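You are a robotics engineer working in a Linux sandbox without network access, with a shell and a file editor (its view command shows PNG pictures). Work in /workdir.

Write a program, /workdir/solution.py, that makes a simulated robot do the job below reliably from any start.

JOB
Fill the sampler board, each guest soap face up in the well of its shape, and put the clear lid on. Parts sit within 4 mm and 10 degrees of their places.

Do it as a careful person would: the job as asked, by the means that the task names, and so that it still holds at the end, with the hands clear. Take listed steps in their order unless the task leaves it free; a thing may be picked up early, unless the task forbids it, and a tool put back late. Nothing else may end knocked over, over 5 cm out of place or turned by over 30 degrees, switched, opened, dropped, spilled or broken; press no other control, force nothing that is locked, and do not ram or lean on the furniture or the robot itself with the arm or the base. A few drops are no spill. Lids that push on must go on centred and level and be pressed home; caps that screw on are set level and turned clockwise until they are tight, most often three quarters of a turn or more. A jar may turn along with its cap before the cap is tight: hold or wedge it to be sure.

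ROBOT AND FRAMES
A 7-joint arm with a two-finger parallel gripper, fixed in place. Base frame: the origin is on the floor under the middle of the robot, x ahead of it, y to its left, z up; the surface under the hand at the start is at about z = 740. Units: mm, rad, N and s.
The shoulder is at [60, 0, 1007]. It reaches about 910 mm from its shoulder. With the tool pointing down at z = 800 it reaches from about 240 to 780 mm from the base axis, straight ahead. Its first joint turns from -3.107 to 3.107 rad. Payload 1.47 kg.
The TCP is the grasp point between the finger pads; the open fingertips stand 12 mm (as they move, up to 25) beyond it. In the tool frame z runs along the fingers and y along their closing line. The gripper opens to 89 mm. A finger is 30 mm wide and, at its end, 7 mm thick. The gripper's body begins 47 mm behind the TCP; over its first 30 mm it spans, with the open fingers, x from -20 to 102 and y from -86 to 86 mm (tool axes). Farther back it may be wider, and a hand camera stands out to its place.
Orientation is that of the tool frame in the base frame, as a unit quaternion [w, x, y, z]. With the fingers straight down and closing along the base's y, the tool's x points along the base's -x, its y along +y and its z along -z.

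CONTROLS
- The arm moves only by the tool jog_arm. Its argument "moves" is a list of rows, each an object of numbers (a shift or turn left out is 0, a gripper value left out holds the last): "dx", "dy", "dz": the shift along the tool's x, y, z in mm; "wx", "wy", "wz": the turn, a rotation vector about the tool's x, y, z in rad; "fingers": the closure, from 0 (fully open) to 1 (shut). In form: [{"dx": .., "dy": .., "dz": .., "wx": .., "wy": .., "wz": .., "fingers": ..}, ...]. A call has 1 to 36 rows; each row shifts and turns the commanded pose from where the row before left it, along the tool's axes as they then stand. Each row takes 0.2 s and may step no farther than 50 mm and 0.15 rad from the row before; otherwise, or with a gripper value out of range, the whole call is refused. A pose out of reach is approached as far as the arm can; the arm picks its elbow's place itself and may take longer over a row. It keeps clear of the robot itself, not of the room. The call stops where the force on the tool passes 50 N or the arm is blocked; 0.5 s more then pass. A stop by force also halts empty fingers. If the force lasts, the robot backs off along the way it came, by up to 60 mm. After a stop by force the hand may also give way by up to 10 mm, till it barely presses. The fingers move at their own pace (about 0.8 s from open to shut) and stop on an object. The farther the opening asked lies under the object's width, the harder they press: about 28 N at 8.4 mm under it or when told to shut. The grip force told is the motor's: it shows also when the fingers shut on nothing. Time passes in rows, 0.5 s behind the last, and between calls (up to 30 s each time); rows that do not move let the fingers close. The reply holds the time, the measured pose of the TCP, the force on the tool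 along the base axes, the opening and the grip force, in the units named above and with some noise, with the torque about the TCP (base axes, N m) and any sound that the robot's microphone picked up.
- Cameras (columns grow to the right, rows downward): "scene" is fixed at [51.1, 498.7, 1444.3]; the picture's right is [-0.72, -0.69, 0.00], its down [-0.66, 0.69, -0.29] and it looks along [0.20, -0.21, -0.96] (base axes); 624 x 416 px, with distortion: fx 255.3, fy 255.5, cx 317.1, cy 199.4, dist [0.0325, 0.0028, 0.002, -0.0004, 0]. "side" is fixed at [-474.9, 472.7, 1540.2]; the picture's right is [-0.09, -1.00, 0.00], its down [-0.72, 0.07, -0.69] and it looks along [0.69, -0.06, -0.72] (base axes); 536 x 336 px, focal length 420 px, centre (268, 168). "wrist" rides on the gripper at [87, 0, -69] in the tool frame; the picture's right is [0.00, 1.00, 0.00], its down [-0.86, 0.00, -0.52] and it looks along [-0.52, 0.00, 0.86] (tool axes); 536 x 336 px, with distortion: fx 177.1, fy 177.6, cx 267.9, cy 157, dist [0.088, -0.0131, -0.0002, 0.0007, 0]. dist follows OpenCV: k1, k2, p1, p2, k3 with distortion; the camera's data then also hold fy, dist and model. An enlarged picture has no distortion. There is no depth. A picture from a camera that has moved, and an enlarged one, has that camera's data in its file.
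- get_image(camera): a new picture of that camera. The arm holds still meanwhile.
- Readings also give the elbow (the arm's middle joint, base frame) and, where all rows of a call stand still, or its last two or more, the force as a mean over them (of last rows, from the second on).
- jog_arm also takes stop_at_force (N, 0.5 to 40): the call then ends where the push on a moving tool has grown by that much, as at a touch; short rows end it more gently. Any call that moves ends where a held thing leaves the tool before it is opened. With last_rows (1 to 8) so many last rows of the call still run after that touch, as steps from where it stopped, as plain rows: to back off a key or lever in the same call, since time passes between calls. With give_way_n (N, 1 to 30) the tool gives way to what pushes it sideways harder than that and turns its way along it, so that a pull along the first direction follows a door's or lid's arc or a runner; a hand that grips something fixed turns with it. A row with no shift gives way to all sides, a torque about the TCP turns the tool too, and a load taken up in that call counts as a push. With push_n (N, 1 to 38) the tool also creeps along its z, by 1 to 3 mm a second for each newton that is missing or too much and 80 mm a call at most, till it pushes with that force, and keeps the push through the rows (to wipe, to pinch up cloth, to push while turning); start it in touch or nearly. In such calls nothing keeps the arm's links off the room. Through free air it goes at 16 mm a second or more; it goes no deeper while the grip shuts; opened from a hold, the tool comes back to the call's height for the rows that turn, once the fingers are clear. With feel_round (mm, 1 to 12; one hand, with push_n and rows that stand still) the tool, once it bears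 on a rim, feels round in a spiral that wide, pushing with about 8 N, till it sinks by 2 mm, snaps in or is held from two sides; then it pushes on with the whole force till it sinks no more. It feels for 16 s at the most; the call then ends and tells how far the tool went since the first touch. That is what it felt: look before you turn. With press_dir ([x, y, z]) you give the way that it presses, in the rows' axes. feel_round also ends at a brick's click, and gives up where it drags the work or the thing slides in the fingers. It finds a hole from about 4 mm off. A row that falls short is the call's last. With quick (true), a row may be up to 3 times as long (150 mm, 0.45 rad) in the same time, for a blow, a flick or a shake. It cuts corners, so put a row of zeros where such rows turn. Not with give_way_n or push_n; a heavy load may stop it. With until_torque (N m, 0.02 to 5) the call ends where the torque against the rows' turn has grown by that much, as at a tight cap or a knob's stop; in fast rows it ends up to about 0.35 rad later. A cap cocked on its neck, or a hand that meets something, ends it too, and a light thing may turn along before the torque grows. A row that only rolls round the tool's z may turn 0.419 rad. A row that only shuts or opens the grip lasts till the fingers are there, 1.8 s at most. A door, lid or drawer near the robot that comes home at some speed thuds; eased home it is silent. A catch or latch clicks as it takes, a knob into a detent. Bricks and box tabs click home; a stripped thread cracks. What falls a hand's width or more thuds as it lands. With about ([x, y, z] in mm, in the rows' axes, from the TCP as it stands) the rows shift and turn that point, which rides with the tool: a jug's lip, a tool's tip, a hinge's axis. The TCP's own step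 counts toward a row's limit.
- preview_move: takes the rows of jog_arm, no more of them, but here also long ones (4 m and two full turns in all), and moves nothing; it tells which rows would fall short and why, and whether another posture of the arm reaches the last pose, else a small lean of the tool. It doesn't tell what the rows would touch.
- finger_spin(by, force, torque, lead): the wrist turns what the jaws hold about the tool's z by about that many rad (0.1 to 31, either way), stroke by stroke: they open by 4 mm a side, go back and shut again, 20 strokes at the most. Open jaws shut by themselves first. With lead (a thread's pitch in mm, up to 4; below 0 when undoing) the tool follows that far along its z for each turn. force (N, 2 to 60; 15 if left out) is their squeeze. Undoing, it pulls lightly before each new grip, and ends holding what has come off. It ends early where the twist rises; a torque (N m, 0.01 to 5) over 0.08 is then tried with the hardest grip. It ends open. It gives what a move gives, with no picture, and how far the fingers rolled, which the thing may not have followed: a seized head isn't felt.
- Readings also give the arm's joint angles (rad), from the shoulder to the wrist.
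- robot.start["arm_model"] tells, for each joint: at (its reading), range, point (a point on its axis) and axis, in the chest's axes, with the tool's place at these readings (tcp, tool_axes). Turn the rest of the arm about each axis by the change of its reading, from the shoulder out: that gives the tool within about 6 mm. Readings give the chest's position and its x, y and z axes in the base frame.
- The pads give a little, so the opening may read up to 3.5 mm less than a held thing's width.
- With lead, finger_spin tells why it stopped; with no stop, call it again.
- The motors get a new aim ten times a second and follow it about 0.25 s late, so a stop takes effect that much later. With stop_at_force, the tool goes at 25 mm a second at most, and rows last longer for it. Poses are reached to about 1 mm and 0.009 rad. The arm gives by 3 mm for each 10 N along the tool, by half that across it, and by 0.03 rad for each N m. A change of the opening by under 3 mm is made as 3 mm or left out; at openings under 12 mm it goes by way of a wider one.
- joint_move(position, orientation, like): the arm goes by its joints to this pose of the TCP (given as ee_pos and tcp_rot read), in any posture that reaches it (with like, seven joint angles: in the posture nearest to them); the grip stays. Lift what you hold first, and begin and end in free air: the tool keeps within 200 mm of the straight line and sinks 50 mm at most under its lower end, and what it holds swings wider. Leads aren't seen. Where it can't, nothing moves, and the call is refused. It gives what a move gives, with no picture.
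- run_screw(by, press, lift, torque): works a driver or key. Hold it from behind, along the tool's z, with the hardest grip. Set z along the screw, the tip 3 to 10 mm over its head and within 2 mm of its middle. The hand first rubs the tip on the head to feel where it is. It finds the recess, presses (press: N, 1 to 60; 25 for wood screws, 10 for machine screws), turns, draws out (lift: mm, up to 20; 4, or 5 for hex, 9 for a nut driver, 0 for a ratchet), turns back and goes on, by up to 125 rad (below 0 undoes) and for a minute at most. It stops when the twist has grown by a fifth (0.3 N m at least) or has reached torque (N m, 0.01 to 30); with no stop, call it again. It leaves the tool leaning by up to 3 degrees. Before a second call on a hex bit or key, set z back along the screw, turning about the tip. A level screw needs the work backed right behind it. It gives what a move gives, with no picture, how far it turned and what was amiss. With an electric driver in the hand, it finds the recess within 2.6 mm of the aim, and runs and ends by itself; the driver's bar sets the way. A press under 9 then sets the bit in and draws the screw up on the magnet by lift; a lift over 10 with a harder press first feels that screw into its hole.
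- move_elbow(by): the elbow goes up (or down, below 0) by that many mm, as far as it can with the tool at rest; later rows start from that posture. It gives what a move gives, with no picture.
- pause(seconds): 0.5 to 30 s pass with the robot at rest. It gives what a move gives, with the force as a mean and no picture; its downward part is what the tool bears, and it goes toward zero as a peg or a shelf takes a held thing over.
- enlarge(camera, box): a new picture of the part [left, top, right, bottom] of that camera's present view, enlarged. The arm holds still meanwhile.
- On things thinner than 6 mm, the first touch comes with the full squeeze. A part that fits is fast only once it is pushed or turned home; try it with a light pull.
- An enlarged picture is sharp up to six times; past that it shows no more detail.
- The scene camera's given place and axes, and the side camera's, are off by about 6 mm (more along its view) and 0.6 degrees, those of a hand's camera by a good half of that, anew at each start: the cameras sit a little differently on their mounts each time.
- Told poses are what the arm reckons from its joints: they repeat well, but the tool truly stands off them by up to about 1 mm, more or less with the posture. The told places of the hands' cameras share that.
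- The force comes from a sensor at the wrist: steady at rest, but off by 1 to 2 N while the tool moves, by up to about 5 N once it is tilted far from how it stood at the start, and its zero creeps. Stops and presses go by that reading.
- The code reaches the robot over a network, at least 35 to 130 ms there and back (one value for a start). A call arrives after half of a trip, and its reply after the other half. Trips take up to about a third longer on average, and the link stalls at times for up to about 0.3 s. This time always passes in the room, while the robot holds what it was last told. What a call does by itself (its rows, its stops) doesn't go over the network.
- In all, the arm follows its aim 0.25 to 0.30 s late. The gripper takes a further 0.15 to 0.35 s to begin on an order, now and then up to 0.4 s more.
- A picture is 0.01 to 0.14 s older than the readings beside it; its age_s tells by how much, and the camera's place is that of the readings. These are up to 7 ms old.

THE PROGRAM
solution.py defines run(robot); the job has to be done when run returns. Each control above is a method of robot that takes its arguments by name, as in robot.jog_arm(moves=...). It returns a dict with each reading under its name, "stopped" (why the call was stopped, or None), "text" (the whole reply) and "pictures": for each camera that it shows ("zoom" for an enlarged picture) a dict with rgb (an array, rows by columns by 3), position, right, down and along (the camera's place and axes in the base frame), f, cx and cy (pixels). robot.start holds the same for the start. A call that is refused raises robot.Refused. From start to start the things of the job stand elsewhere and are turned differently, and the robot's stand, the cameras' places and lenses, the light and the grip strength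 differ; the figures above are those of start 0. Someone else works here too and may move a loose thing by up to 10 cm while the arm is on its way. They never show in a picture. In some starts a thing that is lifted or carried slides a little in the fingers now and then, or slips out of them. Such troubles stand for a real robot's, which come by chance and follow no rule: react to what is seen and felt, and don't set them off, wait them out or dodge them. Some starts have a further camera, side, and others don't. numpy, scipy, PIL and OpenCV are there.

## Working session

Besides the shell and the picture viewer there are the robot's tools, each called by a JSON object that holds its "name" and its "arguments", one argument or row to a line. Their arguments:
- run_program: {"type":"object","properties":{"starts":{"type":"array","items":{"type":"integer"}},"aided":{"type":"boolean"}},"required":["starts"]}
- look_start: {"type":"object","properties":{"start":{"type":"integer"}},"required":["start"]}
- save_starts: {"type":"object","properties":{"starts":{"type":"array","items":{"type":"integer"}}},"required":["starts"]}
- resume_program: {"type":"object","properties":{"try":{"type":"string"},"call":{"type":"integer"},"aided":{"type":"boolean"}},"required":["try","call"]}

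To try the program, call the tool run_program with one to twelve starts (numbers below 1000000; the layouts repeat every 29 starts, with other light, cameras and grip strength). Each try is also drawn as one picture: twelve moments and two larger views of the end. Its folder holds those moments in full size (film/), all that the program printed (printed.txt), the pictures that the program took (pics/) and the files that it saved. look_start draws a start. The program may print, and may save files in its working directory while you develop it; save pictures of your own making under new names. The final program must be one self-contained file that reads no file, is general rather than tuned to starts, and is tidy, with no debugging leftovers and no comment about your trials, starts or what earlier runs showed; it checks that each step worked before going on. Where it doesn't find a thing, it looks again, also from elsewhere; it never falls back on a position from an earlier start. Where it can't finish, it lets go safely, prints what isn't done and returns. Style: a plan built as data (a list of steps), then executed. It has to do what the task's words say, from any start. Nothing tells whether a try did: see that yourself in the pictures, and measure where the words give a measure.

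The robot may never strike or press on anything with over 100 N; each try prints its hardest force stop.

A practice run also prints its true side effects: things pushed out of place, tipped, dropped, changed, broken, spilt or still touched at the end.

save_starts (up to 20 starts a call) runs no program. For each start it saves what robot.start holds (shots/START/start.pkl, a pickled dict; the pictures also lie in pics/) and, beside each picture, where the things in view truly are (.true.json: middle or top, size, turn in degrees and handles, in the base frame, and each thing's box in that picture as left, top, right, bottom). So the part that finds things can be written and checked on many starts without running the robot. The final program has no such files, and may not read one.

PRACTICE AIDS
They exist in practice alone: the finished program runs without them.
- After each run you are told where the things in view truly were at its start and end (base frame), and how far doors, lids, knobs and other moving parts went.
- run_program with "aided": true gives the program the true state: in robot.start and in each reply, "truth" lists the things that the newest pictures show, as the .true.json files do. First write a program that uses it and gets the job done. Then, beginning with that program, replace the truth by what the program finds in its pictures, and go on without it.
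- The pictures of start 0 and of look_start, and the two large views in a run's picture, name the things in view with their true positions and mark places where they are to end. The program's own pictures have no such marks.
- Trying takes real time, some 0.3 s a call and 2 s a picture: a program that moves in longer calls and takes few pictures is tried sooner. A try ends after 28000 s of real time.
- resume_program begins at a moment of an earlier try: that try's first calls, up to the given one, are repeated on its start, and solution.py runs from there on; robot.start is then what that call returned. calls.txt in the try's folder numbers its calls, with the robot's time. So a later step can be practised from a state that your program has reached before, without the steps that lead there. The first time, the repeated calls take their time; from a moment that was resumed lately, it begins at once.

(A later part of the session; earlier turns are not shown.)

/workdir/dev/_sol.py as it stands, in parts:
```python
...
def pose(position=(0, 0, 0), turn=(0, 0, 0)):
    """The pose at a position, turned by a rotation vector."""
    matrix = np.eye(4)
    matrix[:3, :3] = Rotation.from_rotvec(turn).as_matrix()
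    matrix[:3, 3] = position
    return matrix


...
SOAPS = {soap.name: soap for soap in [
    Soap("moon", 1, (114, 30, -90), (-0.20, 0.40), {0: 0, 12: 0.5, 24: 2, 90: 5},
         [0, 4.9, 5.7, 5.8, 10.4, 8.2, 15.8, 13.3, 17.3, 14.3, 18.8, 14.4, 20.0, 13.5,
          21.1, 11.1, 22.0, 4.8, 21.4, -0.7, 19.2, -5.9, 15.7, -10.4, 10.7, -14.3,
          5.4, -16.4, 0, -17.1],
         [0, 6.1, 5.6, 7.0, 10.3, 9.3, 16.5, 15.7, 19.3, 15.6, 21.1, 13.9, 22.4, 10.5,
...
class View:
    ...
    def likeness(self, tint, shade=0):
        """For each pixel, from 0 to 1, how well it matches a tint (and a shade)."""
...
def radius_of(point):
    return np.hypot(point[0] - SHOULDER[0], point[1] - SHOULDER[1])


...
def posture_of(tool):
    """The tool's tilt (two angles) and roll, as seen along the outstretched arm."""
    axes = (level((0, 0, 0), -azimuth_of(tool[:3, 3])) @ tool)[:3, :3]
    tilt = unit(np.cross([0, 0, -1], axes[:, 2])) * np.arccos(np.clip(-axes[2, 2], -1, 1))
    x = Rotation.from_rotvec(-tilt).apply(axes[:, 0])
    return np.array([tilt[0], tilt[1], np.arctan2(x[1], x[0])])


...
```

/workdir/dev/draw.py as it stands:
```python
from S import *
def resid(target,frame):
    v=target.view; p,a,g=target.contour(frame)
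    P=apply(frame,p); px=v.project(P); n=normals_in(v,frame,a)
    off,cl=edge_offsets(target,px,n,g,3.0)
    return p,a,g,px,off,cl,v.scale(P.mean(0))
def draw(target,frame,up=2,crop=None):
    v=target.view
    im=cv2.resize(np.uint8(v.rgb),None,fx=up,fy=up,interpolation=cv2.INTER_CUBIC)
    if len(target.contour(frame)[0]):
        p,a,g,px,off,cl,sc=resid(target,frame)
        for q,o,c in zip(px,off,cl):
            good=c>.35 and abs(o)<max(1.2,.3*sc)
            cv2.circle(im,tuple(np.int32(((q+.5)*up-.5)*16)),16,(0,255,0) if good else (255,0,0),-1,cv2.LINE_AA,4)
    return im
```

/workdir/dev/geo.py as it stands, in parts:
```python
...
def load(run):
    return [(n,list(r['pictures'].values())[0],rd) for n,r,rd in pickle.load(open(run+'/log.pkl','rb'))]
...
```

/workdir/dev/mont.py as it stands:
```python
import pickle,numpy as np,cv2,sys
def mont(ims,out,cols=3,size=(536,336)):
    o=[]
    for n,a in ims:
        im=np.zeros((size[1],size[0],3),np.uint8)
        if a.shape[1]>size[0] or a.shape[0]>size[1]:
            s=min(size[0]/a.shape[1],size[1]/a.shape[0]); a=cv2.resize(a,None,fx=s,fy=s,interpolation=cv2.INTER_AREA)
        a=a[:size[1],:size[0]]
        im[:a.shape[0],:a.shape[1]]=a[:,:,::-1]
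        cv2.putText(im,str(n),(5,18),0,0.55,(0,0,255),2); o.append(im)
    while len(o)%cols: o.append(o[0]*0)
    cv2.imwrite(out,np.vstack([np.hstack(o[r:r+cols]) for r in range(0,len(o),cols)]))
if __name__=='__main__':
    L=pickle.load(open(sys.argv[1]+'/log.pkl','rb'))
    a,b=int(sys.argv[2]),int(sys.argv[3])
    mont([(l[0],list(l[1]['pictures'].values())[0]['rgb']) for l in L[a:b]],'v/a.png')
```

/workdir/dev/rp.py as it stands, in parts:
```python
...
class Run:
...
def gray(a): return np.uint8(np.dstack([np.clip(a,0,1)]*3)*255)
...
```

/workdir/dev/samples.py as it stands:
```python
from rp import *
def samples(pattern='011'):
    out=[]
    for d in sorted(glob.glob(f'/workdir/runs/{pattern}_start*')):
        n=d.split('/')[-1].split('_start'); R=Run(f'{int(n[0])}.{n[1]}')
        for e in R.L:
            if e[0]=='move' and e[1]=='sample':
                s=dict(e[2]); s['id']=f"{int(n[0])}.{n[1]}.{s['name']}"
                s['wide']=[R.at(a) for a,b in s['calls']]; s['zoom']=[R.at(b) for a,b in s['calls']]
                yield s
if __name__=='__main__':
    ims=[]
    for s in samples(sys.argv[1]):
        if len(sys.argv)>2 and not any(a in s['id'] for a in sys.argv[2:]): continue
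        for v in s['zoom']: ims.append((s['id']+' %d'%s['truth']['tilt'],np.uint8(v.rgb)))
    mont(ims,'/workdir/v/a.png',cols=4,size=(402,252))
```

{"name": "run_program", "arguments": {
  "starts": [14,15,16,17,18],
  "aided": true
}}

```text
start 14: the program ran to its end; ended at 348 s after 237 calls; force stops 0; side effects: none; picture: runs/012_start14/film.png
truly, at the start (base frame, mm): sampler board middle [546.0, 107.0, 750.0], turned -9.0 degrees; heart guest soap middle [481.0, 380.0, 752.0], turned 163.0 degrees; star guest soap middle [437.0, -38.0, 752.0], turned 2.0 degrees; hexagon guest soap middle [281.0, 382.0, 752.0], turned 20.0 degrees; oval guest soap middle [341.0, 469.0, 752.0], turned -36.0 degrees; moon guest soap middle [279.0, 75.0, 752.0], turned -49.0 degrees; clover guest soap middle [296.0, 159.0, 752.0], turned 83.0 degrees; drop guest soap middle [556.0, -69.0, 752.0], turned -13.0 degrees; square guest soap middle [410.0, 334.0, 752.0], turned 11.0 degrees; triangle guest soap middle [546.0, 450.0, 752.0], turned 148.0 degrees; diamond guest soap middle [415.0, 250.0, 752.0], turned -152.0 degrees; clear sampler lid middle [478.0, -327.0, 771.0], turned 118.0 degrees
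truly, at the end (base frame, mm): sampler board middle [546.0, 107.0, 750.0], turned -9.0 degrees; heart guest soap middle [772.0, 138.0, 753.0], turned 65.0 degrees; star guest soap middle [651.0, 57.0, 769.0], turned -26.0 degrees; hexagon guest soap middle [545.0, -388.0, 785.0], turned -69.0 degrees; oval guest soap middle [608.0, 128.0, 762.0], turned -9.0 degrees; moon guest soap middle [663.0, 119.0, 762.0], turned -9.0 degrees; clover guest soap middle [433.0, 153.0, 773.0], turned 38.0 degrees; drop guest soap middle [493.0, -236.0, 785.0], turned -70.0 degrees; square guest soap middle [418.0, 69.0, 773.0], turned 8.0 degrees; triangle guest soap middle [595.0, 66.0, 762.0], turned 111.0 degrees; diamond guest soap middle [543.0, 75.0, 768.0], turned 151.0 degrees; clear sampler lid middle [478.0, -327.0, 771.0], turned 118.0 degrees
roll 0.35', array([-0.11, -0.36,  0.3 ,  1.62,  1.3 , -0.67]))
DROP star board2 [{'name': 'star guest soap', 'centre': [651.0, 57.0, 769.0], 'size': [41.0, 39.0, 24.0], 'yaw': -26.0, 'tilt': 28, 'foot_top_z': [746.0, 793.0]}]
   [144] fit_standing_soap clover q 0.96 n 185 face 1.00 [-0.12  0.19 -0.  ]
   [146] fit measure        q 0.94 n 187 [-0.06  0.06  0.12  0.03  0.01  4.42]
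   [149] fit measure        q 0.90 n 163 [ 0.66 -0.48 -0.19 -0.01  0.11 -0.14]
   [149] pick_soap ('clover', array([296.51, 157.74, 740.2 ]), 'lean 0.00 width 34.4 opening 34.4 roll 0.09', array([ 0.87, -0.16,  0.08,  0.59,  4.18, -3.19]))
DROP clover board0 [{'name': 'clover guest soap', 'centre': [433.0, 153.0, 773.0], 'size': [41.0, 41.0, 24.0], 'yaw': 38.0, 'tilt': 48, 'foot_top_z': [749.0, 796.0]}]
   [168] fit_standing_soap heart q 1.00 n 180 face 1.00 [ 1.11  3.32 -0.27]
   [170] fit measure        q 0.99 n 182 [ 0.17  0.39 -0.3   0.13 -0.35  1.78]
   [173] fit measure        q 0.99 n 148 [ 0.52 -0.92 -0.04  0.08 -0.42  8.6 ]
   [173] pick_soap ('heart', array([480.93, 377.83, 739.93]), 'lean 0.00 width 35.7 opening 35.5 roll -0.07', array([ 0.5 , -0.11,  0.14,  1.33,  2.64, -7.11]))
DROP heart board2 [{'name': 'heart guest soap', 'centre': [772.0, 138.0, 753.0], 'size': [40.0, 37.0, 24.0], 'yaw': 65.0, 'tilt': 90, 'foot_top_z': [726.0, 780.0]}]
   [192] fit_standing_soap drop q 0.98 n 171 face 1.00 [1.01 1.53 0.15]
   [194] fit measure        q 0.98 n 167 [-0.34  0.35  0.31 -0.01 -0.03  1.24]
   [197] fit measure        q 0.91 n 149 [ 0.7   0.11  0.16 -0.02 -0.22  7.63]
   [197] pick_soap ('drop', array([556.04, -71.06, 740.35]), 'lean 0.00 width 29.0 opening 28.9 roll 1.17', array([ 1.31, -0.11,  0.03, -2.63,  0.46, -4.48]))
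DROP drop lid [{'name': 'drop guest soap', 'centre': [493.0, -236.0, 785.0], 'size': [29.0, 44.0, 24.0], 'yaw': -70.0, 'tilt': 0, 'foot_top_z': [773.0, 797.0]}]
   [216] fit_standing_soap hexagon q 1.00 n 186 face 1.00 [ 0.24 -0.12 -0.23]
   [218] fit measure        q 0.99 n 186 [-0.59 -0.35 -0.07 -0.03  0.07  0.78]
   [221] fit measure        q 0.97 n 158 [ 0.63 -0.31 -0.22 -0.02 -0.04  0.46]
   [221] pick_soap ('hexagon', array([281.77, 380.66, 739.97]), 'lean 0.00 width 36.4 opening 36.5 roll -0.14', array([ 0.74, -0.27, -0.81,  3.81,  3.51, -3.53]))
DROP hexagon lid [{'name': 'hexagon guest soap', 'centre': [545.0, -388.0, 785.0], 'size': [36.0, 41.0, 24.0], 'yaw': -69.0, 'tilt': 0, 'foot_top_z': [773.0, 797.0]}]
calls 237 pics 123 real 237 cpu 24

start 15: the program ran to its end; ended at 300 s after 208 calls; force stops 0; side effects: none; picture: runs/012_start15/film.png
truly, at the start (base frame, mm): sampler board middle [412.0, 43.0, 750.0], turned -89.0 degrees; heart guest soap middle [526.0, 281.0, 752.0], turned 46.0 degrees; star guest soap middle [540.0, 16.0, 752.0], turned 147.0 degrees; hexagon guest soap middle [608.0, -4.0, 752.0], turned 74.0 degrees; oval guest soap middle [579.0, 192.0, 752.0], turned 149.0 degrees; moon guest soap middle [256.0, -122.0, 752.0], turned 57.0 degrees; clover guest soap middle [440.0, 361.0, 752.0], turned 58.0 degrees; drop guest soap middle [509.0, -177.0, 752.0], turned 171.0 degrees; square guest soap middle [473.0, 476.0, 752.0], turned -62.0 degrees; triangle guest soap middle [327.0, 351.0, 752.0], turned 172.0 degrees; diamond guest soap middle [674.0, 263.0, 752.0], turned 131.0 degrees; clear sampler lid middle [439.0, -386.0, 771.0], turned 6.0 degrees
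truly, at the end (base frame, mm): sampler board middle [412.0, 43.0, 750.0], turned -89.0 degrees; heart guest soap middle [442.0, 157.0, 762.0], turned -89.0 degrees; star guest soap middle [311.0, -448.0, 785.0], turned 61.0 degrees; hexagon guest soap middle [386.0, -71.0, 774.0], turned 112.0 degrees; oval guest soap middle [450.0, -59.0, 773.0], turned 160.0 degrees; moon guest soap middle [256.0, -122.0, 752.0], turned 57.0 degrees; clover guest soap middle [382.0, 156.0, 762.0], turned 91.0 degrees; drop guest soap middle [383.0, 100.0, 762.0], turned -90.0 degrees; square guest soap middle [421.0, 113.0, 778.0], turned -16.0 degrees; triangle guest soap middle [382.0, -18.0, 762.0], turned 151.0 degrees; diamond guest soap middle [364.0, 63.0, 773.0], turned -159.0 degrees; clear sampler lid middle [439.0, -386.0, 771.0], turned 6.0 degrees
 soap', 'centre': [421.0, 113.0, 778.0], 'size': [34.0, 34.0, 24.0], 'yaw': -16.0, 'tilt': 90, 'foot_top_z': [761.0, 795.0]}]
   [113] fit_standing_soap diamond q 1.00 n 172 face 1.00 [0.54 0.59 0.03]
   [115] fit measure        q 0.92 n 173 [ 0.03  0.12  0.11 -0.02  0.23  3.23]
   [118] fit measure        q 0.85 n 150 [ -0.02   0.21  -0.19  -0.04   0.16 -13.48]
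   [118] pick_soap ('diamond', array([673.41, 262.8 , 740.01]), 'lean 0.00 width 28.9 opening 28.8 roll -0.24', array([ 1.27, -0.33, -1.01, -1.93,  6.51, 11.55]))
DROP diamond board1 [{'name': 'diamond guest soap', 'centre': [364.0, 63.0, 773.0], 'size': [33.0, 50.0, 24.0], 'yaw': -159.0, 'tilt': 0, 'foot_top_z': [761.0, 785.0]}]
   [137] fit_standing_soap hexagon q 0.98 n 170 face 0.97 [ 0.27 -0.13 -0.25]
   [139] fit measure        q 0.91 n 186 [ 0.01  0.28 -0.09  0.05  0.19  2.15]
   [142] fit measure        q 0.85 n 161 [ 0.01  0.15 -0.13 -0.01  0.25  0.24]
   [142] pick_soap ('hexagon', array([607.35,  -3.81, 739.73]), 'lean 0.00 width 36.4 opening 36.4 roll -0.34', array([ 0.72, -0.23,  0.24, -2.08,  5.23, -4.27]))
DROP hexagon board2 [{'name': 'hexagon guest soap', 'centre': [387.0, -70.0, 774.0], 'size': [36.0, 41.0, 24.0], 'yaw': 113.0, 'tilt': 62, 'foot_top_z': [747.0, 802.0]}]
   [159] short [ 104.89   34.24   -5.81 -136.52 -412.43   78.1 ]
moon a move fell short (None)
   [163] fit_standing_soap oval q 1.00 n 167 face 1.00 [ 0.36  0.05 -0.37]
   [165] fit measure        q 1.00 n 164 [ 0.11 -0.45 -0.14  0.05 -0.05 -1.52]
   [168] fit measure        q 0.90 n 163 [-0.6   0.33 -0.08 -0.01 -0.    0.65]
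   [168] pick_soap ('oval', array([577.85, 191.41, 739.61]), 'lean 0.00 width 28.0 opening 28.1 roll 0.41', array([ 0.51, -0.15,  0.69, -1.35, -1.09,  2.81]))
DROP oval board2 [{'name': 'oval guest soap', 'centre': [450.0, -59.0, 773.0], 'size': [28.0, 45.0, 24.0], 'yaw': 160.0, 'tilt': 180, 'foot_top_z': [761.0, 785.0]}]
   [187] fit_standing_soap star q 0.89 n 192 face 1.00 [-0.47 -0.25 -0.19]
   [189] fit measure        q 0.97 n 195 [0.17 0.18 0.14 0.04 0.14 0.89]
   [192] fit measure        q 0.91 n 190 [ 0.15  0.11  0.09  0.14  0.07 -1.73]
   [192] pick_soap ('star', array([539.86,  17.3 , 739.79]), 'lean 0.00 width 38.8 opening 38.9 roll -0.11', array([ 0.8 , -0.34,  0.39, -1.32,  1.71, -0.3 ]))
DROP star lid [{'name': 'star guest soap', 'centre': [311.0, -448.0, 785.0], 'size': [41.0, 39.0, 24.0], 'yaw': 61.0, 'tilt': 0, 'foot_top_z': [773.0, 797.0]}]
calls 208 pics 105 real 219 cpu 24

start 16: the program ran to its end; ended at 294 s after 198 calls; force stops 0; side effects: none; picture: runs/012_start16/film.png
truly, at the start (base frame, mm): sampler board middle [628.0, -7.0, 750.0], turned 18.0 degrees; heart guest soap middle [755.0, 241.0, 752.0], turned -74.0 degrees; star guest soap middle [372.0, 17.0, 752.0], turned 130.0 degrees; hexagon guest soap middle [318.0, 255.0, 752.0], turned -15.0 degrees; oval guest soap middle [457.0, 208.0, 752.0], turned 148.0 degrees; moon guest soap middle [505.0, -172.0, 752.0], turned -42.0 degrees; clover guest soap middle [377.0, 113.0, 752.0], turned -104.0 degrees; drop guest soap middle [372.0, -162.0, 752.0], turned 135.0 degrees; square guest soap middle [475.0, 523.0, 752.0], turned 60.0 degrees; triangle guest soap middle [383.0, 283.0, 752.0], turned -159.0 degrees; diamond guest soap middle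 [504.0, 360.0, 752.0], turned -35.0 degrees; clear sampler lid middle [530.0, -336.0, 771.0], turned 8.0 degrees
truly, at the end (base frame, mm): sampler board middle [628.0, -7.0, 750.0], turned 18.0 degrees; heart guest soap middle [533.0, -72.0, 768.0], turned -25.0 degrees; star guest soap middle [564.0, 3.0, 762.0], turned 162.0 degrees; hexagon guest soap middle [711.0, 77.0, 779.0], turned -52.0 degrees; oval guest soap middle [673.0, 39.0, 762.0], turned 18.0 degrees; moon guest soap middle [429.0, -342.0, 785.0], turned 10.0 degrees; clover guest soap middle [476.0, 78.0, 752.0], turned -113.0 degrees; drop guest soap middle [585.0, -51.0, 768.0], turned 7.0 degrees; square guest soap middle [481.0, -12.0, 773.0], turned -51.0 degrees; triangle guest soap middle [649.0, -294.0, 785.0], turned 148.0 degrees; diamond guest soap middle [495.0, 273.0, 752.0], turned -38.0 degrees; clear sampler lid middle [530.0, -336.0, 771.0], turned 8.0 degrees
measured one [0.1, -0.2, 0.6] 15.9
   [99] short [-197.05   71.12   -1.27  -20.37  128.85  235.82]
clover the clover slipped out of the fingers
   [104] fit_standing_soap heart q 0.97 n 152 face 1.00 [-2.11 -0.83 -0.32]
   [106] fit measure        q 0.98 n 180 [-0.22 -0.1  -0.47  0.26 -0.14 -2.36]
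   [109] fit measure        q 0.84 n 177 [-0.6   0.42 -0.01  0.17 -0.1  -1.01]
   [109] fit_standing_soap heart q 0.86 n 177 face 0.87 [-0.61  0.43  0.01]
   [109] pick_soap ('heart', array([755.99, 240.58, 739.65]), 'lean 0.15 width 35.7 opening 35.6 roll 0.79', array([-0.33,  0.22,  0.45, -2.26,  0.13,  4.18]))
DROP heart board0 [{'name': 'heart guest soap', 'centre': [533.0, -72.0, 768.0], 'size': [40.0, 37.0, 24.0], 'yaw': -25.0, 'tilt': 90, 'foot_top_z': [744.0, 791.0]}]
   [129] fit_standing_soap hexagon q 1.00 n 185 face 1.00 [-0.43 -0.06 -0.25]
   [131] fit measure        q 0.99 n 187 [-0.63 -0.18 -0.07  0.15 -0.04  1.77]
   [134] fit measure        q 0.98 n 161 [-0.17  0.24 -0.18  0.15 -0.11 -2.37]
   [134] pick_soap ('hexagon', array([318.81, 254.65, 739.72]), 'lean 0.00 width 36.4 opening 36.5 roll 0.01', array([ 1.09,  0.25,  0.6 , -2.65,  1.71,  2.89]))
DROP hexagon board2 [{'name': 'hexagon guest soap', 'centre': [711.0, 77.0, 779.0], 'size': [36.0, 41.0, 24.0], 'yaw': -52.0, 'tilt': 90, 'foot_top_z': [752.0, 806.0]}]
   [153] fit_standing_soap moon q 0.96 n 201 face 0.99 [ 1.03 -0.4  -0.05]
   [155] fit measure        q 1.00 n 195 [ 0.04  0.06  0.12 -0.01  0.01 -4.02]
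   [158] fit measure        q 0.98 n 195 [ 0.06 -0.09 -0.14  0.09  0.12  2.81]
   [158] pick_soap ('moon', array([ 505.45, -173.62,  739.91]), 'lean 0.00 width 44.0 opening 44.0 roll 0.26', array([0.38, 0.02, 0.01, 2.27, 1.09, 2.61]))
DROP moon lid [{'name': 'moon guest soap', 'centre': [429.0, -342.0, 785.0], 'size': [32.0, 44.0, 24.0], 'yaw': 10.0, 'tilt': 0, 'foot_top_z': [773.0, 797.0]}]
   [177] fit_standing_soap triangle q 0.90 n 186 face 1.00 [-0.16 -0.32 -0.37]
   [179] fit measure        q 0.99 n 188 [-0.65 -0.13  0.04 -0.1  -0.16  2.53]
   [182] fit measure        q 0.98 n 177 [-0.02  0.3  -0.38  0.   -0.11 -1.49]
   [182] pick_soap ('triangle', array([381.71, 287.62, 739.6 ]), 'lean 0.00 width 36.7 opening 36.7 roll 0.31', array([ 0.75,  0.15, -0.5 ,  1.06, -0.05,  0.97]))
DROP triangle lid [{'name': 'triangle guest soap', 'centre': [649.0, -294.0, 785.0], 'size': [42.0, 37.0, 24.0], 'yaw': 148.0, 'tilt': 0, 'foot_top_z': [773.0, 797.0]}]
calls 198 pics 100 real 205 cpu 23

start 17: the program ran to its end; ended at 310 s after 219 calls; force stops 0; side effects: none; picture: runs/012_start17/film.png
truly, at the start (base frame, mm): sampler board middle [530.0, 157.0, 750.0], turned -89.0 degrees; heart guest soap middle [391.0, 450.0, 752.0], turned -32.0 degrees; star guest soap middle [700.0, 45.0, 752.0], turned -19.0 degrees; hexagon guest soap middle [388.0, 253.0, 752.0], turned 76.0 degrees; oval guest soap middle [646.0, 289.0, 752.0], turned 29.0 degrees; moon guest soap middle [376.0, 74.0, 752.0], turned -167.0 degrees; clover guest soap middle [407.0, 530.0, 752.0], turned -48.0 degrees; drop guest soap middle [396.0, -10.0, 752.0], turned 54.0 degrees; square guest soap middle [511.0, 391.0, 752.0], turned -130.0 degrees; triangle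 guest soap middle [602.0, 623.0, 752.0], turned -16.0 degrees; diamond guest soap middle [655.0, 169.0, 752.0], turned -54.0 degrees; clear sampler lid middle [634.0, -213.0, 771.0], turned -164.0 degrees
truly, at the end (base frame, mm): sampler board middle [530.0, 157.0, 750.0], turned -89.0 degrees; heart guest soap middle [391.0, 450.0, 752.0], turned -32.0 degrees; star guest soap middle [561.0, 215.0, 762.0], turned -17.0 degrees; hexagon guest soap middle [668.0, 53.0, 758.0], turned 132.0 degrees; oval guest soap middle [561.0, 100.0, 762.0], turned 92.0 degrees; moon guest soap middle [560.0, 45.0, 762.0], turned -89.0 degrees; clover guest soap middle [488.0, 254.0, 773.0], turned -85.0 degrees; drop guest soap middle [501.0, 213.0, 762.0], turned -89.0 degrees; square guest soap middle [558.0, 278.0, 770.0], turned -141.0 degrees; triangle guest soap middle [616.0, -166.0, 784.0], turned 45.0 degrees; diamond guest soap middle [520.0, 55.0, 773.0], turned -61.0 degrees; clear sampler lid middle [634.0, -213.0, 771.0], turned -164.0 degrees
 [-0.7  -2.97 -0.46]
   [120] short [  -7.26    0.32   65.59    3.59    2.61 -639.54]
heart a move fell short (None)
   [125] fit_standing_soap diamond q 0.97 n 172 face 1.00 [ 1.06  0.93 -0.51]
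   [127] fit measure        q 0.89 n 173 [ 0.62  0.12 -0.65  0.11  0.18 -2.37]
   [130] fit measure        q 0.88 n 147 [ -0.48  -0.18  -0.5   -0.04   0.13 -12.09]
   [130] pick_soap ('diamond', array([653.89, 167.5 , 740.17]), 'lean 0.00 width 28.9 opening 28.8 roll -0.60', array([-0.59, -0.53,  0.94, -1.81, -1.27, 13.27]))
DROP diamond board2 [{'name': 'diamond guest soap', 'centre': [520.0, 55.0, 773.0], 'size': [33.0, 50.0, 24.0], 'yaw': -61.0, 'tilt': 0, 'foot_top_z': [761.0, 785.0]}]
   [150] fit_standing_soap clover q 0.97 n 185 face 1.00 [0.28 0.31 0.23]
   [152] fit measure        q 0.97 n 190 [ 0.2   0.18  0.75 -0.03 -0.04  4.96]
   [155] fit measure        q 0.91 n 162 [-0.57  0.01  0.14 -0.01  0.09  5.13]
   [155] pick_soap ('clover', array([407.85, 528.74, 740.91]), 'lean 0.00 width 34.4 opening 34.4 roll 0.70', array([ 0.51, -0.35, -0.34, -3.02,  1.45, -0.45]))
DROP clover board0 [{'name': 'clover guest soap', 'centre': [488.0, 254.0, 773.0], 'size': [41.0, 41.0, 24.0], 'yaw': -85.0, 'tilt': 0, 'foot_top_z': [761.0, 785.0]}]
   [174] fit_standing_soap hexagon q 0.99 n 185 face 1.00 [ 0.41 -0.78 -0.06]
   [176] fit measure        q 1.00 n 186 [-0.58 -0.09  0.17  0.12  0.06  2.53]
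   [179] fit measure        q 0.94 n 158 [-0.19  0.52 -0.06  0.08 -0.07  3.42]
   [179] pick_soap ('hexagon', array([388.01, 252.11, 740.62]), 'lean 0.00 width 36.4 opening 36.4 roll 0.33', array([ 0.74, -0.51,  0.71,  0.86,  1.2 , -0.61]))
DROP hexagon board2 [{'name': 'hexagon guest soap', 'centre': [668.0, 53.0, 758.0], 'size': [36.0, 41.0, 24.0], 'yaw': 132.0, 'tilt': 90, 'foot_top_z': [731.0, 785.0]}]
   [198] fit_standing_soap triangle q 0.99 n 153 face 1.00 [-1.06 -0.82  0.32]
   [200] fit measure        q 1.00 n 153 [ 0.09 -0.31  0.59  0.06 -0.21  4.71]
   [203] fit measure        q 0.83 n 153 [ 0.33 -0.1   0.24 -0.    0.19  7.83]
   [203] fit_standing_soap triangle q 0.88 n 152 face 1.00 [ 0.36 -0.06  0.23]
   [203] pick_soap ('triangle', array([601.43, 617.14, 740.99]), 'lean 0.45 width 36.7 opening 36.7 roll 0.08', array([ 0.74, -0.52,  0.03,  3.04,  2.72, -0.93]))
DROP triangle lid [{'name': 'triangle guest soap', 'centre': [616.0, -166.0, 784.0], 'size': [42.0, 37.0, 24.0], 'yaw': 45.0, 'tilt': 90, 'foot_top_z': [757.0, 811.0]}]
calls 219 pics 107 real 223 cpu 24

start 18: the program ran to its end; ended at 282 s after 180 calls; force stops 0; side effects: none; picture: runs/012_start18/film.png
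truly, at the start (base frame, mm): sampler board middle [620.0, 132.0, 750.0], turned 38.0 degrees; heart guest soap middle [334.0, 306.0, 752.0], turned 107.0 degrees; star guest soap middle [558.0, -59.0, 752.0], turned -176.0 degrees; hexagon guest soap middle [407.0, 303.0, 752.0], turned -144.0 degrees; oval guest soap middle [516.0, 341.0, 752.0], turned 50.0 degrees; moon guest soap middle [393.0, 15.0, 752.0], turned 26.0 degrees; clover guest soap middle [344.0, 507.0, 752.0], turned -88.0 degrees; drop guest soap middle [357.0, 112.0, 752.0], turned 171.0 degrees; square guest soap middle [585.0, 576.0, 752.0], turned 78.0 degrees; triangle guest soap middle [596.0, 427.0, 752.0], turned -62.0 degrees; diamond guest soap middle [499.0, 594.0, 752.0], turned -132.0 degrees; clear sampler lid middle [405.0, -270.0, 771.0], turned -73.0 degrees
truly, at the end (base frame, mm): sampler board middle [620.0, 132.0, 750.0], turned 38.0 degrees; heart guest soap middle [512.0, 85.0, 762.0], turned 39.0 degrees; star guest soap middle [505.0, 82.0, 786.0], turned 173.0 degrees; hexagon guest soap middle [375.0, -362.0, 785.0], turned 44.0 degrees; oval guest soap middle [637.0, 116.0, 771.0], turned 117.0 degrees; moon guest soap middle [683.0, 233.0, 772.0], turned 31.0 degrees; clover guest soap middle [344.0, 507.0, 752.0], turned -88.0 degrees; drop guest soap middle [592.0, 74.0, 762.0], turned 38.0 degrees; square guest soap middle [585.0, 576.0, 752.0], turned 78.0 degrees; triangle guest soap middle [596.0, 427.0, 752.0], turned -62.0 degrees; diamond guest soap middle [550.0, 43.0, 769.0], turned -177.0 degrees; clear sampler lid middle [405.0, -270.0, 771.0], turned -73.0 degrees
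ond guest soap', 'centre': [550.0, 43.0, 769.0], 'size': [33.0, 50.0, 24.0], 'yaw': -177.0, 'tilt': 22, 'foot_top_z': [747.0, 791.0]}]
   [83] fit_standing_soap oval q 0.99 n 159 face 1.00 [-0.29  0.21 -0.14]
   [85] fit measure        q 0.94 n 164 [-0.47  0.76 -0.03  0.06  0.06  0.57]
   [88] fit measure        q 0.94 n 156 [-0.28 -0.35  0.03  0.17  0.1  -4.82]
   [88] pick_soap ('oval', array([516.2 , 339.26, 739.92]), 'lean 0.00 width 28.0 opening 28.0 roll -1.89', array([-0.23, -0.06,  0.6 , -0.89,  0.06,  6.56]))
DROP oval board1 [{'name': 'oval guest soap', 'centre': [637.0, 116.0, 771.0], 'size': [28.0, 45.0, 24.0], 'yaw': 117.0, 'tilt': 53, 'foot_top_z': [744.0, 798.0]}]
   [105] short [ -0.08 -47.38  -0.15  20.66 -13.98 -49.4 ]
square a move fell short (None)
   [110] fit_standing_soap star q 1.00 n 208 face 1.00 [ 0.29 -0.28  0.12]
   [112] fit measure        q 1.00 n 194 [-0.09  0.13  0.09  0.02  0.09 -2.07]
   [115] fit measure        q 0.98 n 192 [-0.17 -1.05  0.07 -0.05 -0.01 -4.31]
   [115] pick_soap ('star', array([557.62, -58.18, 740.18]), 'lean 0.00 width 38.8 opening 39.2 roll -0.27', array([-0.97,  0.13,  0.44,  3.63, -5.28,  7.33]))
DROP star board0 [{'name': 'star guest soap', 'centre': [505.0, 82.0, 786.0], 'size': [41.0, 39.0, 24.0], 'yaw': 173.0, 'tilt': 0, 'foot_top_z': [774.0, 798.0]}]
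   [134] fit_standing_soap moon q 0.94 n 189 face 0.99 [ 1.17  2.34 -0.01]
   [136] fit measure        q 0.99 n 195 [-0.26  0.26  0.39  0.06 -0.07  2.51]
   [139] fit measure        q 0.94 n 194 [  0.05  -0.51   0.06   0.04  -0.08 -13.28]
   [139] pick_soap ('moon', array([394.34,  14.4 , 740.05]), 'lean 0.00 width 44.0 opening 44.0 roll 0.48', array([-0.28, -0.19,  0.36,  1.97, -1.09, 11.83]))
DROP moon board2 [{'name': 'moon guest soap', 'centre': [683.0, 233.0, 772.0], 'size': [32.0, 44.0, 24.0], 'yaw': 31.0, 'tilt': 29, 'foot_top_z': [748.0, 795.0]}]
   [159] fit_standing_soap hexagon q 1.00 n 169 face 1.00 [ 0.44 -0.21 -0.07]
   [161] fit measure        q 1.00 n 186 [-0.32 -0.66 -0.1   0.07 -0.09  0.58]
   [164] fit measure        q 0.94 n 159 [  0.32  -0.33  -0.05  -0.01  -0.1  -10.32]
   [164] pick_soap ('hexagon', array([407.22, 302.43, 739.98]), 'lean 0.00 width 36.4 opening 36.4 roll -0.21', array([ 0.34, -0.19,  0.03,  1.99, -3.31,  4.75]))
DROP hexagon lid [{'name': 'hexagon guest soap', 'centre': [375.0, -362.0, 785.0], 'size': [36.0, 41.0, 24.0], 'yaw': 44.0, 'tilt': 0, 'foot_top_z': [773.0, 797.0]}]
calls 180 pics 89 real 190 cpu 18
```

```bash
cd /workdir && grep -E "DROP|short|fell|Traceback|Error|slipped|stop" runs/012_start*/printed.txt | cut -c10-190; cat > dev/calls.py <<'EOF'
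from rp import *
R=Run(sys.argv[1])
for c in range(int(sys.argv[2]),int(sys.argv[3])+1):
    n,k,r=R.L[R.idx[c]]
    if 'ee_pos' in r:
        w,x,y,z=r['tcp_rot']; T=pose(r['ee_pos'],Rotation.from_quat([x,y,z,w]).as_rotvec())
        print(c,n,len(k.get('moves',[])),r['ee_pos'],'rad %.0f'%radius_of(T[:3,3]),'post',posture_of(T),'q',r['joint angles'],'elb',r['elbow'],'open',r['opening'],r['stopped'])
    else: print(c,n,k)
EOF
cd dev; python3 calls.py 12.15 150 161; python3 calls.py 12.17 112 122; python3 calls.py 12.18 98 107; python3 calls.py 11.13 153 157;  python3 calls.py 11.12 207 211; sed -n '158,160p' ../runs/012_start15/calls.txt | cut -c1-600
```

```text
start14/printed.txt:   [26] stop: stopped in row 14: the force on the tool changed by as much as was asked; the commanded po [0.2, -0.3, 0.5] 44.1
start14/printed.txt:   [26] short [-0.21  0.27  2.34  2.35 -3.91  0.63]
start14/printed.txt:   [61] stop: stopped in row 13: the force on the tool changed by as much as was asked; the commanded po [0.1, -0.1, 0.5] 27.9
start14/printed.txt:   [61] short [ 0.5   0.55  1.12  4.18  0.73 -1.31]
start14/printed.txt:DROP square board0 [{'name': 'square guest soap', 'centre': [418.0, 69.0, 773.0], 'size': [34.0, 34.0, 24.0], 'yaw': 8.0, 'tilt': 0, 'foot_top_z': [761.0, 785.0]
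start14/printed.txt:DROP diamond board1 [{'name': 'diamond guest soap', 'centre': [543.0, 75.0, 768.0], 'size': [33.0, 50.0, 24.0], 'yaw': 151.0, 'tilt': 78, 'foot_top_z': [749.0, 7
start14/printed.txt:DROP star board2 [{'name': 'star guest soap', 'centre': [651.0, 57.0, 769.0], 'size': [41.0, 39.0, 24.0], 'yaw': -26.0, 'tilt': 28, 'foot_top_z': [746.0, 793.0]}
start14/printed.txt:DROP clover board0 [{'name': 'clover guest soap', 'centre': [433.0, 153.0, 773.0], 'size': [41.0, 41.0, 24.0], 'yaw': 38.0, 'tilt': 48, 'foot_top_z': [749.0, 796
start14/printed.txt:DROP heart board2 [{'name': 'heart guest soap', 'centre': [772.0, 138.0, 753.0], 'size': [40.0, 37.0, 24.0], 'yaw': 65.0, 'tilt': 90, 'foot_top_z': [726.0, 780.0
start14/printed.txt:DROP drop lid [{'name': 'drop guest soap', 'centre': [493.0, -236.0, 785.0], 'size': [29.0, 44.0, 24.0], 'yaw': -70.0, 'tilt': 0, 'foot_top_z': [773.0, 797.0]}]
start14/printed.txt:DROP hexagon lid [{'name': 'hexagon guest soap', 'centre': [545.0, -388.0, 785.0], 'size': [36.0, 41.0, 24.0], 'yaw': -69.0, 'tilt': 0, 'foot_top_z': [773.0, 797
start15/printed.txt:   [26] stop: stopped in row 13: the force on the tool changed by as much as was asked; the commanded po [0.0, 0.0, 0.4] 34.6
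start15/printed.txt:   [26] short [-0.2  -0.66  1.63  0.66  1.68  1.66]
start15/printed.txt:   [61] stop: stopped in row 13: the force on the tool changed by as much as was asked; the commanded po [0.0, -0.2, 0.4] 36.7
start15/printed.txt:   [61] short [ 0.09 -0.25  0.83  0.98 -1.71  2.  ]
start15/printed.txt:   [79] stop: stopped in row 12: the force on the tool changed by as much as was asked; the commanded po [0.0, 0.0, 0.9] 28.8
start15/printed.txt:   [79] short [ 0.14  0.35  1.4   0.85 -2.13 -1.88]
start15/printed.txt:DROP square board0 [{'name': 'square guest soap', 'centre': [421.0, 113.0, 778.0], 'size': [34.0, 34.0, 24.0], 'yaw': -16.0, 'tilt': 90, 'foot_top_z': [761.0, 79
start15/printed.txt:DROP diamond board1 [{'name': 'diamond guest soap', 'centre': [364.0, 63.0, 773.0], 'size': [33.0, 50.0, 24.0], 'yaw': -159.0, 'tilt': 0, 'foot_top_z': [761.0, 7
start15/printed.txt:DROP hexagon board2 [{'name': 'hexagon guest soap', 'centre': [387.0, -70.0, 774.0], 'size': [36.0, 41.0, 24.0], 'yaw': 113.0, 'tilt': 62, 'foot_top_z': [747.0, 
start15/printed.txt:   [159] short [ 104.89   34.24   -5.81 -136.52 -412.43   78.1 ]
start15/printed.txt:moon a move fell short (None)
start15/printed.txt:DROP oval board2 [{'name': 'oval guest soap', 'centre': [450.0, -59.0, 773.0], 'size': [28.0, 45.0, 24.0], 'yaw': 160.0, 'tilt': 180, 'foot_top_z': [761.0, 785.0
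start15/printed.txt:DROP star lid [{'name': 'star guest soap', 'centre': [311.0, -448.0, 785.0], 'size': [41.0, 39.0, 24.0], 'yaw': 61.0, 'tilt': 0, 'foot_top_z': [773.0, 797.0]}]
start16/printed.txt:   [56] stop: stopped in row 19: the held thing left the tool; the commanded pose is now the measured on [0.1, 0.1, 0.1] 0.0
start16/printed.txt:   [56] short [ 0.37  0.17  0.71  1.04  1.75 -2.18]
start16/printed.txt:drop the drop slipped out of the fingers
start16/printed.txt:DROP square board0 [{'name': 'square guest soap', 'centre': [481.0, -12.0, 773.0], 'size': [34.0, 34.0, 24.0], 'yaw': -51.0, 'tilt': 0, 'foot_top_z': [761.0, 785
start16/printed.txt:   [99] stop: stopped in row 7: the held thing left the tool; the commanded pose is now the measured one [0.1, -0.2, 0.6] 15.9
start16/printed.txt:   [99] short [-197.05   71.12   -1.27  -20.37  128.85  235.82]
start16/printed.txt:clover the clover slipped out of the fingers
start16/printed.txt:DROP heart board0 [{'name': 'heart guest soap', 'centre': [533.0, -72.0, 768.0], 'size': [40.0, 37.0, 24.0], 'yaw': -25.0, 'tilt': 90, 'foot_top_z': [744.0, 791.
start16/printed.txt:DROP hexagon board2 [{'name': 'hexagon guest soap', 'centre': [711.0, 77.0, 779.0], 'size': [36.0, 41.0, 24.0], 'yaw': -52.0, 'tilt': 90, 'foot_top_z': [752.0, 8
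start16/printed.txt:DROP moon lid [{'name': 'moon guest soap', 'centre': [429.0, -342.0, 785.0], 'size': [32.0, 44.0, 24.0], 'yaw': 10.0, 'tilt': 0, 'foot_top_z': [773.0, 797.0]}]
start16/printed.txt:DROP triangle lid [{'name': 'triangle guest soap', 'centre': [649.0, -294.0, 785.0], 'size': [42.0, 37.0, 24.0], 'yaw': 148.0, 'tilt': 0, 'foot_top_z': [773.0, 7
start17/printed.txt:   [44] stop: stopped in row 13: the force on the tool changed by as much as was asked; the commanded po [0.0, -0.1, 0.3] 38.9
start17/printed.txt:   [44] short [ 0.8  -0.32  2.05 -2.37 -0.81 -0.06]
start17/printed.txt:   [63] stop: stopped in row 12: the force on the tool changed by as much as was asked; the commanded po [0.0, -0.1, 0.1] 44.0
start17/printed.txt:   [63] short [ 0.31 -0.25  0.9   0.32 -0.78  3.54]
start17/printed.txt:   [82] stop: stopped in row 12: the force on the tool changed by as much as was asked; the commanded po [0.3, 0.3, 0.3] 28.0
start17/printed.txt:   [82] short [ 0.24  0.45  0.98  2.26  2.86 -4.29]
start17/printed.txt:DROP square board0 [{'name': 'square guest soap', 'centre': [558.0, 278.0, 770.0], 'size': [34.0, 34.0, 24.0], 'yaw': -141.0, 'tilt': 40, 'foot_top_z': [749.0, 7
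start17/printed.txt:   [120] short [  -7.26    0.32   65.59    3.59    2.61 -639.54]
start17/printed.txt:heart a move fell short (None)
start17/printed.txt:DROP diamond board2 [{'name': 'diamond guest soap', 'centre': [520.0, 55.0, 773.0], 'size': [33.0, 50.0, 24.0], 'yaw': -61.0, 'tilt': 0, 'foot_top_z': [761.0, 78
start17/printed.txt:DROP clover board0 [{'name': 'clover guest soap', 'centre': [488.0, 254.0, 773.0], 'size': [41.0, 41.0, 24.0], 'yaw': -85.0, 'tilt': 0, 'foot_top_z': [761.0, 785
start17/printed.txt:DROP hexagon board2 [{'name': 'hexagon guest soap', 'centre': [668.0, 53.0, 758.0], 'size': [36.0, 41.0, 24.0], 'yaw': 132.0, 'tilt': 90, 'foot_top_z': [731.0, 7
start17/printed.txt:DROP triangle lid [{'name': 'triangle guest soap', 'centre': [616.0, -166.0, 784.0], 'size': [42.0, 37.0, 24.0], 'yaw': 45.0, 'tilt': 90, 'foot_top_z': [757.0, 8
start18/printed.txt:   [43] stop: stopped in row 12: the force on the tool changed by as much as was asked; the commanded po [0.0, -0.4, 0.5] 35.6
start18/printed.txt:   [43] short [ 0.01 -0.19  0.85  1.49 -0.84 -1.34]
start18/printed.txt:   [48] short [ 20.73 -49.11  -4.71  -0.65   3.94 -39.1 ]
start18/printed.txt:clover a move fell short (None)
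start18/printed.txt:   [50] short [-119.41   17.99   -1.71    3.11    3.22 -219.13]
start18/printed.txt:triangle a move fell short (None)
start18/printed.txt:   [52] short [-4.96 -0.01  1.36 -5.78 -2.57 -9.93]
start18/printed.txt:   [56] short [-3.55  1.62  2.62  1.9   1.3   4.4 ]
start18/printed.txt:DROP diamond board0 [{'name': 'diamond guest soap', 'centre': [550.0, 43.0, 769.0], 'size': [33.0, 50.0, 24.0], 'yaw': -177.0, 'tilt': 22, 'foot_top_z': [747.0, 
start18/printed.txt:DROP oval board1 [{'name': 'oval guest soap', 'centre': [637.0, 116.0, 771.0], 'size': [28.0, 45.0, 24.0], 'yaw': 117.0, 'tilt': 53, 'foot_top_z': [744.0, 798.0]
start18/printed.txt:   [105] short [ -0.08 -47.38  -0.15  20.66 -13.98 -49.4 ]
start18/printed.txt:square a move fell short (None)
start18/printed.txt:DROP star board0 [{'name': 'star guest soap', 'centre': [505.0, 82.0, 786.0], 'size': [41.0, 39.0, 24.0], 'yaw': 173.0, 'tilt': 0, 'foot_top_z': [774.0, 798.0]}]
start18/printed.txt:DROP moon board2 [{'name': 'moon guest soap', 'centre': [683.0, 233.0, 772.0], 'size': [32.0, 44.0, 24.0], 'yaw': 31.0, 'tilt': 29, 'foot_top_z': [748.0, 795.0]}
start18/printed.txt:DROP hexagon lid [{'name': 'hexagon guest soap', 'centre': [375.0, -362.0, 785.0], 'size': [36.0, 41.0, 24.0], 'yaw': 44.0, 'tilt': 0, 'foot_top_z': [773.0, 797.
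150 jog_arm 13 [392.1, -53.3, 875.0] rad 336 post [-0.     0.003  1.453] q [-0.171, -0.314, 0.012, 2.646, 0.005, 0.812, -1.456] elb [19.9, 7.8, 1302.1] open 88.9 None
151 get_image {'camera': 'wrist'}
152 enlarge {'camera': 'wrist', 'box': [193, 114, 334, 202]}
153 jog_arm 25 [384.6, -88.2, 874.7] rad 336 post [-0.001 -0.002 -1.448] q [-0.667, -0.342, 0.405, 2.646, 0.182, 0.819, 1.307] elb [30.9, 49.0, 1298.8] open 88.9 None
154 get_image {'camera': 'wrist'}
155 enlarge {'camera': 'wrist', 'box': [198, 119, 329, 201]}
156 jog_arm 15 [383.8, -69.3, 858.1] rad 331 post [-0.002 -0.605 -0.001] q [-0.126, -0.492, 0.08, 3.163, 0.428, -0.141, -0.274] elb [-31.0, 16.0, 1289.9] open 88.9 None
157 get_image {'camera': 'wrist'}
158 enlarge {'camera': 'wrist', 'box': [190, 151, 344, 247]}
159 jog_arm 7 [348.4, -83.3, 860.7] rad 300 post [ 0.001 -0.434  0.076] q [-0.377, -0.726, 0.225, 3.145, 0.37, 0.293, -0.302] elb [-81.0, 68.1, 1260.1] open 88.9 None
160 jog_arm 2 [348.4, -83.4, 860.6] rad 300 post [ 0.001 -0.434  0.076] q [-0.377, -0.726, 0.227, 3.145, 0.37, 0.293, -0.3] elb [-81.0, 68.1, 1260.1] open 88.9 None
161 jog_arm 12 [570.7, 188.2, 866.8] rad 544 post [ 0.002 -0.006  0.302] q [-0.134, 0.403, 0.543, 1.881, -0.255, 0.922, -0.131] elb [218.0, 6.1, 1258.9] open 88.9 None
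112 enlarge {'camera': 'wrist', 'box': [190, 109, 347, 207]}
113 jog_arm 14 [478.4, 233.3, 854.9] rad 479 post [ 0.003 -0.599  0.004] q [2.307, -0.241, -1.986, 2.461, -1.625, 0.07, 1.339] elb [156.0, -34.9, 1287.0] open 88.8 None
114 get_image {'camera': 'wrist'}
115 enlarge {'camera': 'wrist', 'box': [181, 54, 354, 163]}
116 jog_arm 11 [382.2, 454.9, 866.9] rad 557 post [ 0.003 -0.003 -1.349] q [3.061, -1.18, -1.607, 1.733, -1.187, 1.471, 2.021] elb [335.0, 31.0, 1117.0] open 88.8 None
117 move_elbow 0 [382.2, 454.9, 867.0] rad 557 post [ 0.003 -0.003 -1.347] q [3.061, -1.178, -1.607, 1.735, -1.187, 1.471, 2.021] elb [335.0, 31.0, 1117.0] open 88.8 None
118 get_image {'camera': 'wrist'}
119 enlarge {'camera': 'wrist', 'box': [203, 95, 327, 172]}
120 jog_arm 9 [382.9, 454.1, 863.3] rad 557 post [ 0.004 -0.003 -1.284] q [3.06, -1.164, -1.625, 1.738, -1.176, 1.45, 1.955] elb [334.0, 30.0, 1120.0] open 45.9 None
121 jog_arm 2 [382.9, 454.1, 863.3] rad 557 post [ 0.004 -0.003 -1.284] q [3.06, -1.164, -1.625, 1.738, -1.176, 1.45, 1.955] elb [334.0, 30.0, 1120.0] open 45.9 None
122 jog_arm 12 [634.2, 171.2, 866.9] rad 599 post [-0.003 -0.004 -0.001] q [2.536, -1.265, -1.595, 1.527, -1.269, 1.559, 0.628] elb [319.9, -115.9, 1094.0] open 45.9 None
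98 enlarge {'camera': 'wrist', 'box': [206, 119, 338, 202]}
99 jog_arm 25 [641.3, 99.0, 871.7] rad 590 post [-0.003  0.    -1.474] q [2.538, -0.77, -2.114, 1.618, -0.707, 1.168, 1.895] elb [269.1, -90.2, 1199.1] open 88.8 None
100 get_image {'camera': 'wrist'}
101 enlarge {'camera': 'wrist', 'box': [201, 114, 343, 203]}
102 jog_arm 14 [546.5, 98.0, 854.8] rad 496 post [ 0.004 -0.598  0.   ] q [1.934, -0.428, -1.873, 2.416, -1.637, 0.241, 1.274] elb [155.0, -109.0, 1267.0] open 88.8 None
103 get_image {'camera': 'wrist'}
104 enlarge {'camera': 'wrist', 'box': [194, 60, 347, 155]}
105 jog_arm 14 [556.6, 490.5, 856.2] rad 698 post [ 0.003 -0.378 -0.004] q [3.061, -1.386, -1.616, 1.487, -1.609, 1.234, 0.663] elb [352.0, 29.1, 1059.0] open 88.8 None
106 jog_arm 2 [556.5, 490.6, 856.6] rad 698 post [ 0.002 -0.38  -0.003] q [3.06, -1.384, -1.618, 1.489, -1.609, 1.232, 0.663] elb [352.0, 29.1, 1059.0] open 88.8 None
107 jog_arm 16 [551.1, -54.6, 867.0] rad 494 post [-0.001 -0.002 -0.673] q [1.812, -1.267, -1.466, 1.991, -1.251, 1.539, 1.456] elb [176.9, -258.2, 1100.0] open 88.8 None
153 jog_arm 9 [396.7, 263.5, 771.4] rad 428 post [ 0.396 -0.807  0.455] q [0.74, 0.202, -0.227, 2.635, 2.316, 0.693, -2.812] elb [149.0, 64.8, 1284.0] open 43.9 None
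154 jog_arm 4 [396.7, 263.5, 771.4] rad 428 post [ 0.396 -0.807  0.455] q [0.74, 0.202, -0.227, 2.635, 2.314, 0.693, -2.812] elb [148.2, 65.0, 1283.9] open 34.0 None
155 enlarge {'camera': 'wrist', 'box': [210, 163, 319, 231]}
156 jog_arm 25 [389.8, 259.8, 848.3] rad 420 post [ 0.089 -0.853  1.016] q [-0.555, -0.482, 1.363, 2.728, 2.471, 0.483, -3.068] elb [-19.9, 110.0, 1272.2] open 34.0 None
157 jog_arm 3 [389.3, 260.2, 851.3] rad 420 post [ 0.088 -0.856  1.013] q [-0.532, -0.482, 1.34, 2.73, 2.457, 0.476, -3.054] elb [-22.0, 107.9, 1272.0] open 34.0 None
207 jog_arm 9 [319.0, 362.2, 775.4] rad 445 post [ 0.067 -0.593  0.119] q [2.117, 0.447, -1.026, 2.491, 2.22, 0.342, -1.977] elb [20.0, 152.1, 1259.9] open 38.9 None
208 jog_arm 4 [319.0, 362.2, 775.5] rad 445 post [ 0.067 -0.593  0.119] q [2.117, 0.447, -1.028, 2.491, 2.22, 0.342, -1.977] elb [20.0, 152.1, 1259.9] open 28.8 None
209 enlarge {'camera': 'wrist', 'box': [201, 158, 341, 245]}
210 jog_arm 23 [330.9, 385.3, 851.2] rad 471 post [-0.248 -0.511  1.882] q [2.534, 0.422, -1.351, 2.592, 0.674, 0.031, -2.218] elb [-18.0, 117.2, 1270.0] open 28.8 None
211 jog_arm 4 [330.9, 385.4, 851.2] rad 471 post [-0.249 -0.514  1.882] q [2.532, 0.422, -1.351, 2.592, 0.675, 0.031, -2.218] elb [-18.0, 117.2, 1270.0] open 69.9 None
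158 233.5 s enlarge
159 234.6 s jog_arm
160 235.6 s jog_arm
```

```bash
cd /workdir/dev && cat > t5.py <<'EOF'
from samples import *
ims=[]
for s in samples('012'):
    if s['name'] in ('square','diamond'):
        so=SOAPS[s['name']]
        for v in s['zoom'][1:3]:
            ims.append((s['id']+' %d'%s['truth']['tilt'],np.uint8(v.rgb))); ims.append(('',gray(v.likeness(so.tint,so.shade))))
mont(ims,'/workdir/v/a.png',cols=4,size=(402,252))
EOF
python3 t5.py; python3 -c "
import pickle,numpy as np
s=pickle.load(open('../shots/3/start.pkl','rb'))
m=s['arm_model']
for k,v in m.items():
    if k=='joints':
        for j in v: print(j)
    else: print(k,v)"
```

```text
at [1.08088, 0.07086, 0.01902, 1.81305, -0.00157, 1.25786, -2.04151]
range [[-3.05433, 3.05433], [-2.02458, 2.05949], [-3.05433, 3.05433], [-0.05236, 3.15905], [-3.05433, 3.05433], [-1.65806, 3.10669], [-3.05433, 3.05433]]
point [[60.0, 0.0, 0.0], [60.0, 0.0, 0.0], [69.8, 18.3, 292.3], [93.5, 65.0, 288.5], [252.2, 376.6, 256.8], [252.2, 376.6, 256.8], [286.6, 444.4, 159.8]]
axis [[0.0, 0.0, 1.0], [-0.8824, 0.4705, 0.0], [0.0333, 0.0625, 0.9975], [-0.8911, 0.4538, 0.0013], [0.4313, 0.848, -0.3081], [-0.8913, 0.4533, -0.0001], [0.0, -0.0002, -1.0]]
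slides [False, False, False, False, False, False, False]
tcp [286.6, 444.3, 10.0]
tool_axes [[-1.0, -0.0001, 0.0], [-0.0001, 1.0, -0.0002], [0.0, -0.0002, -1.0]]
```

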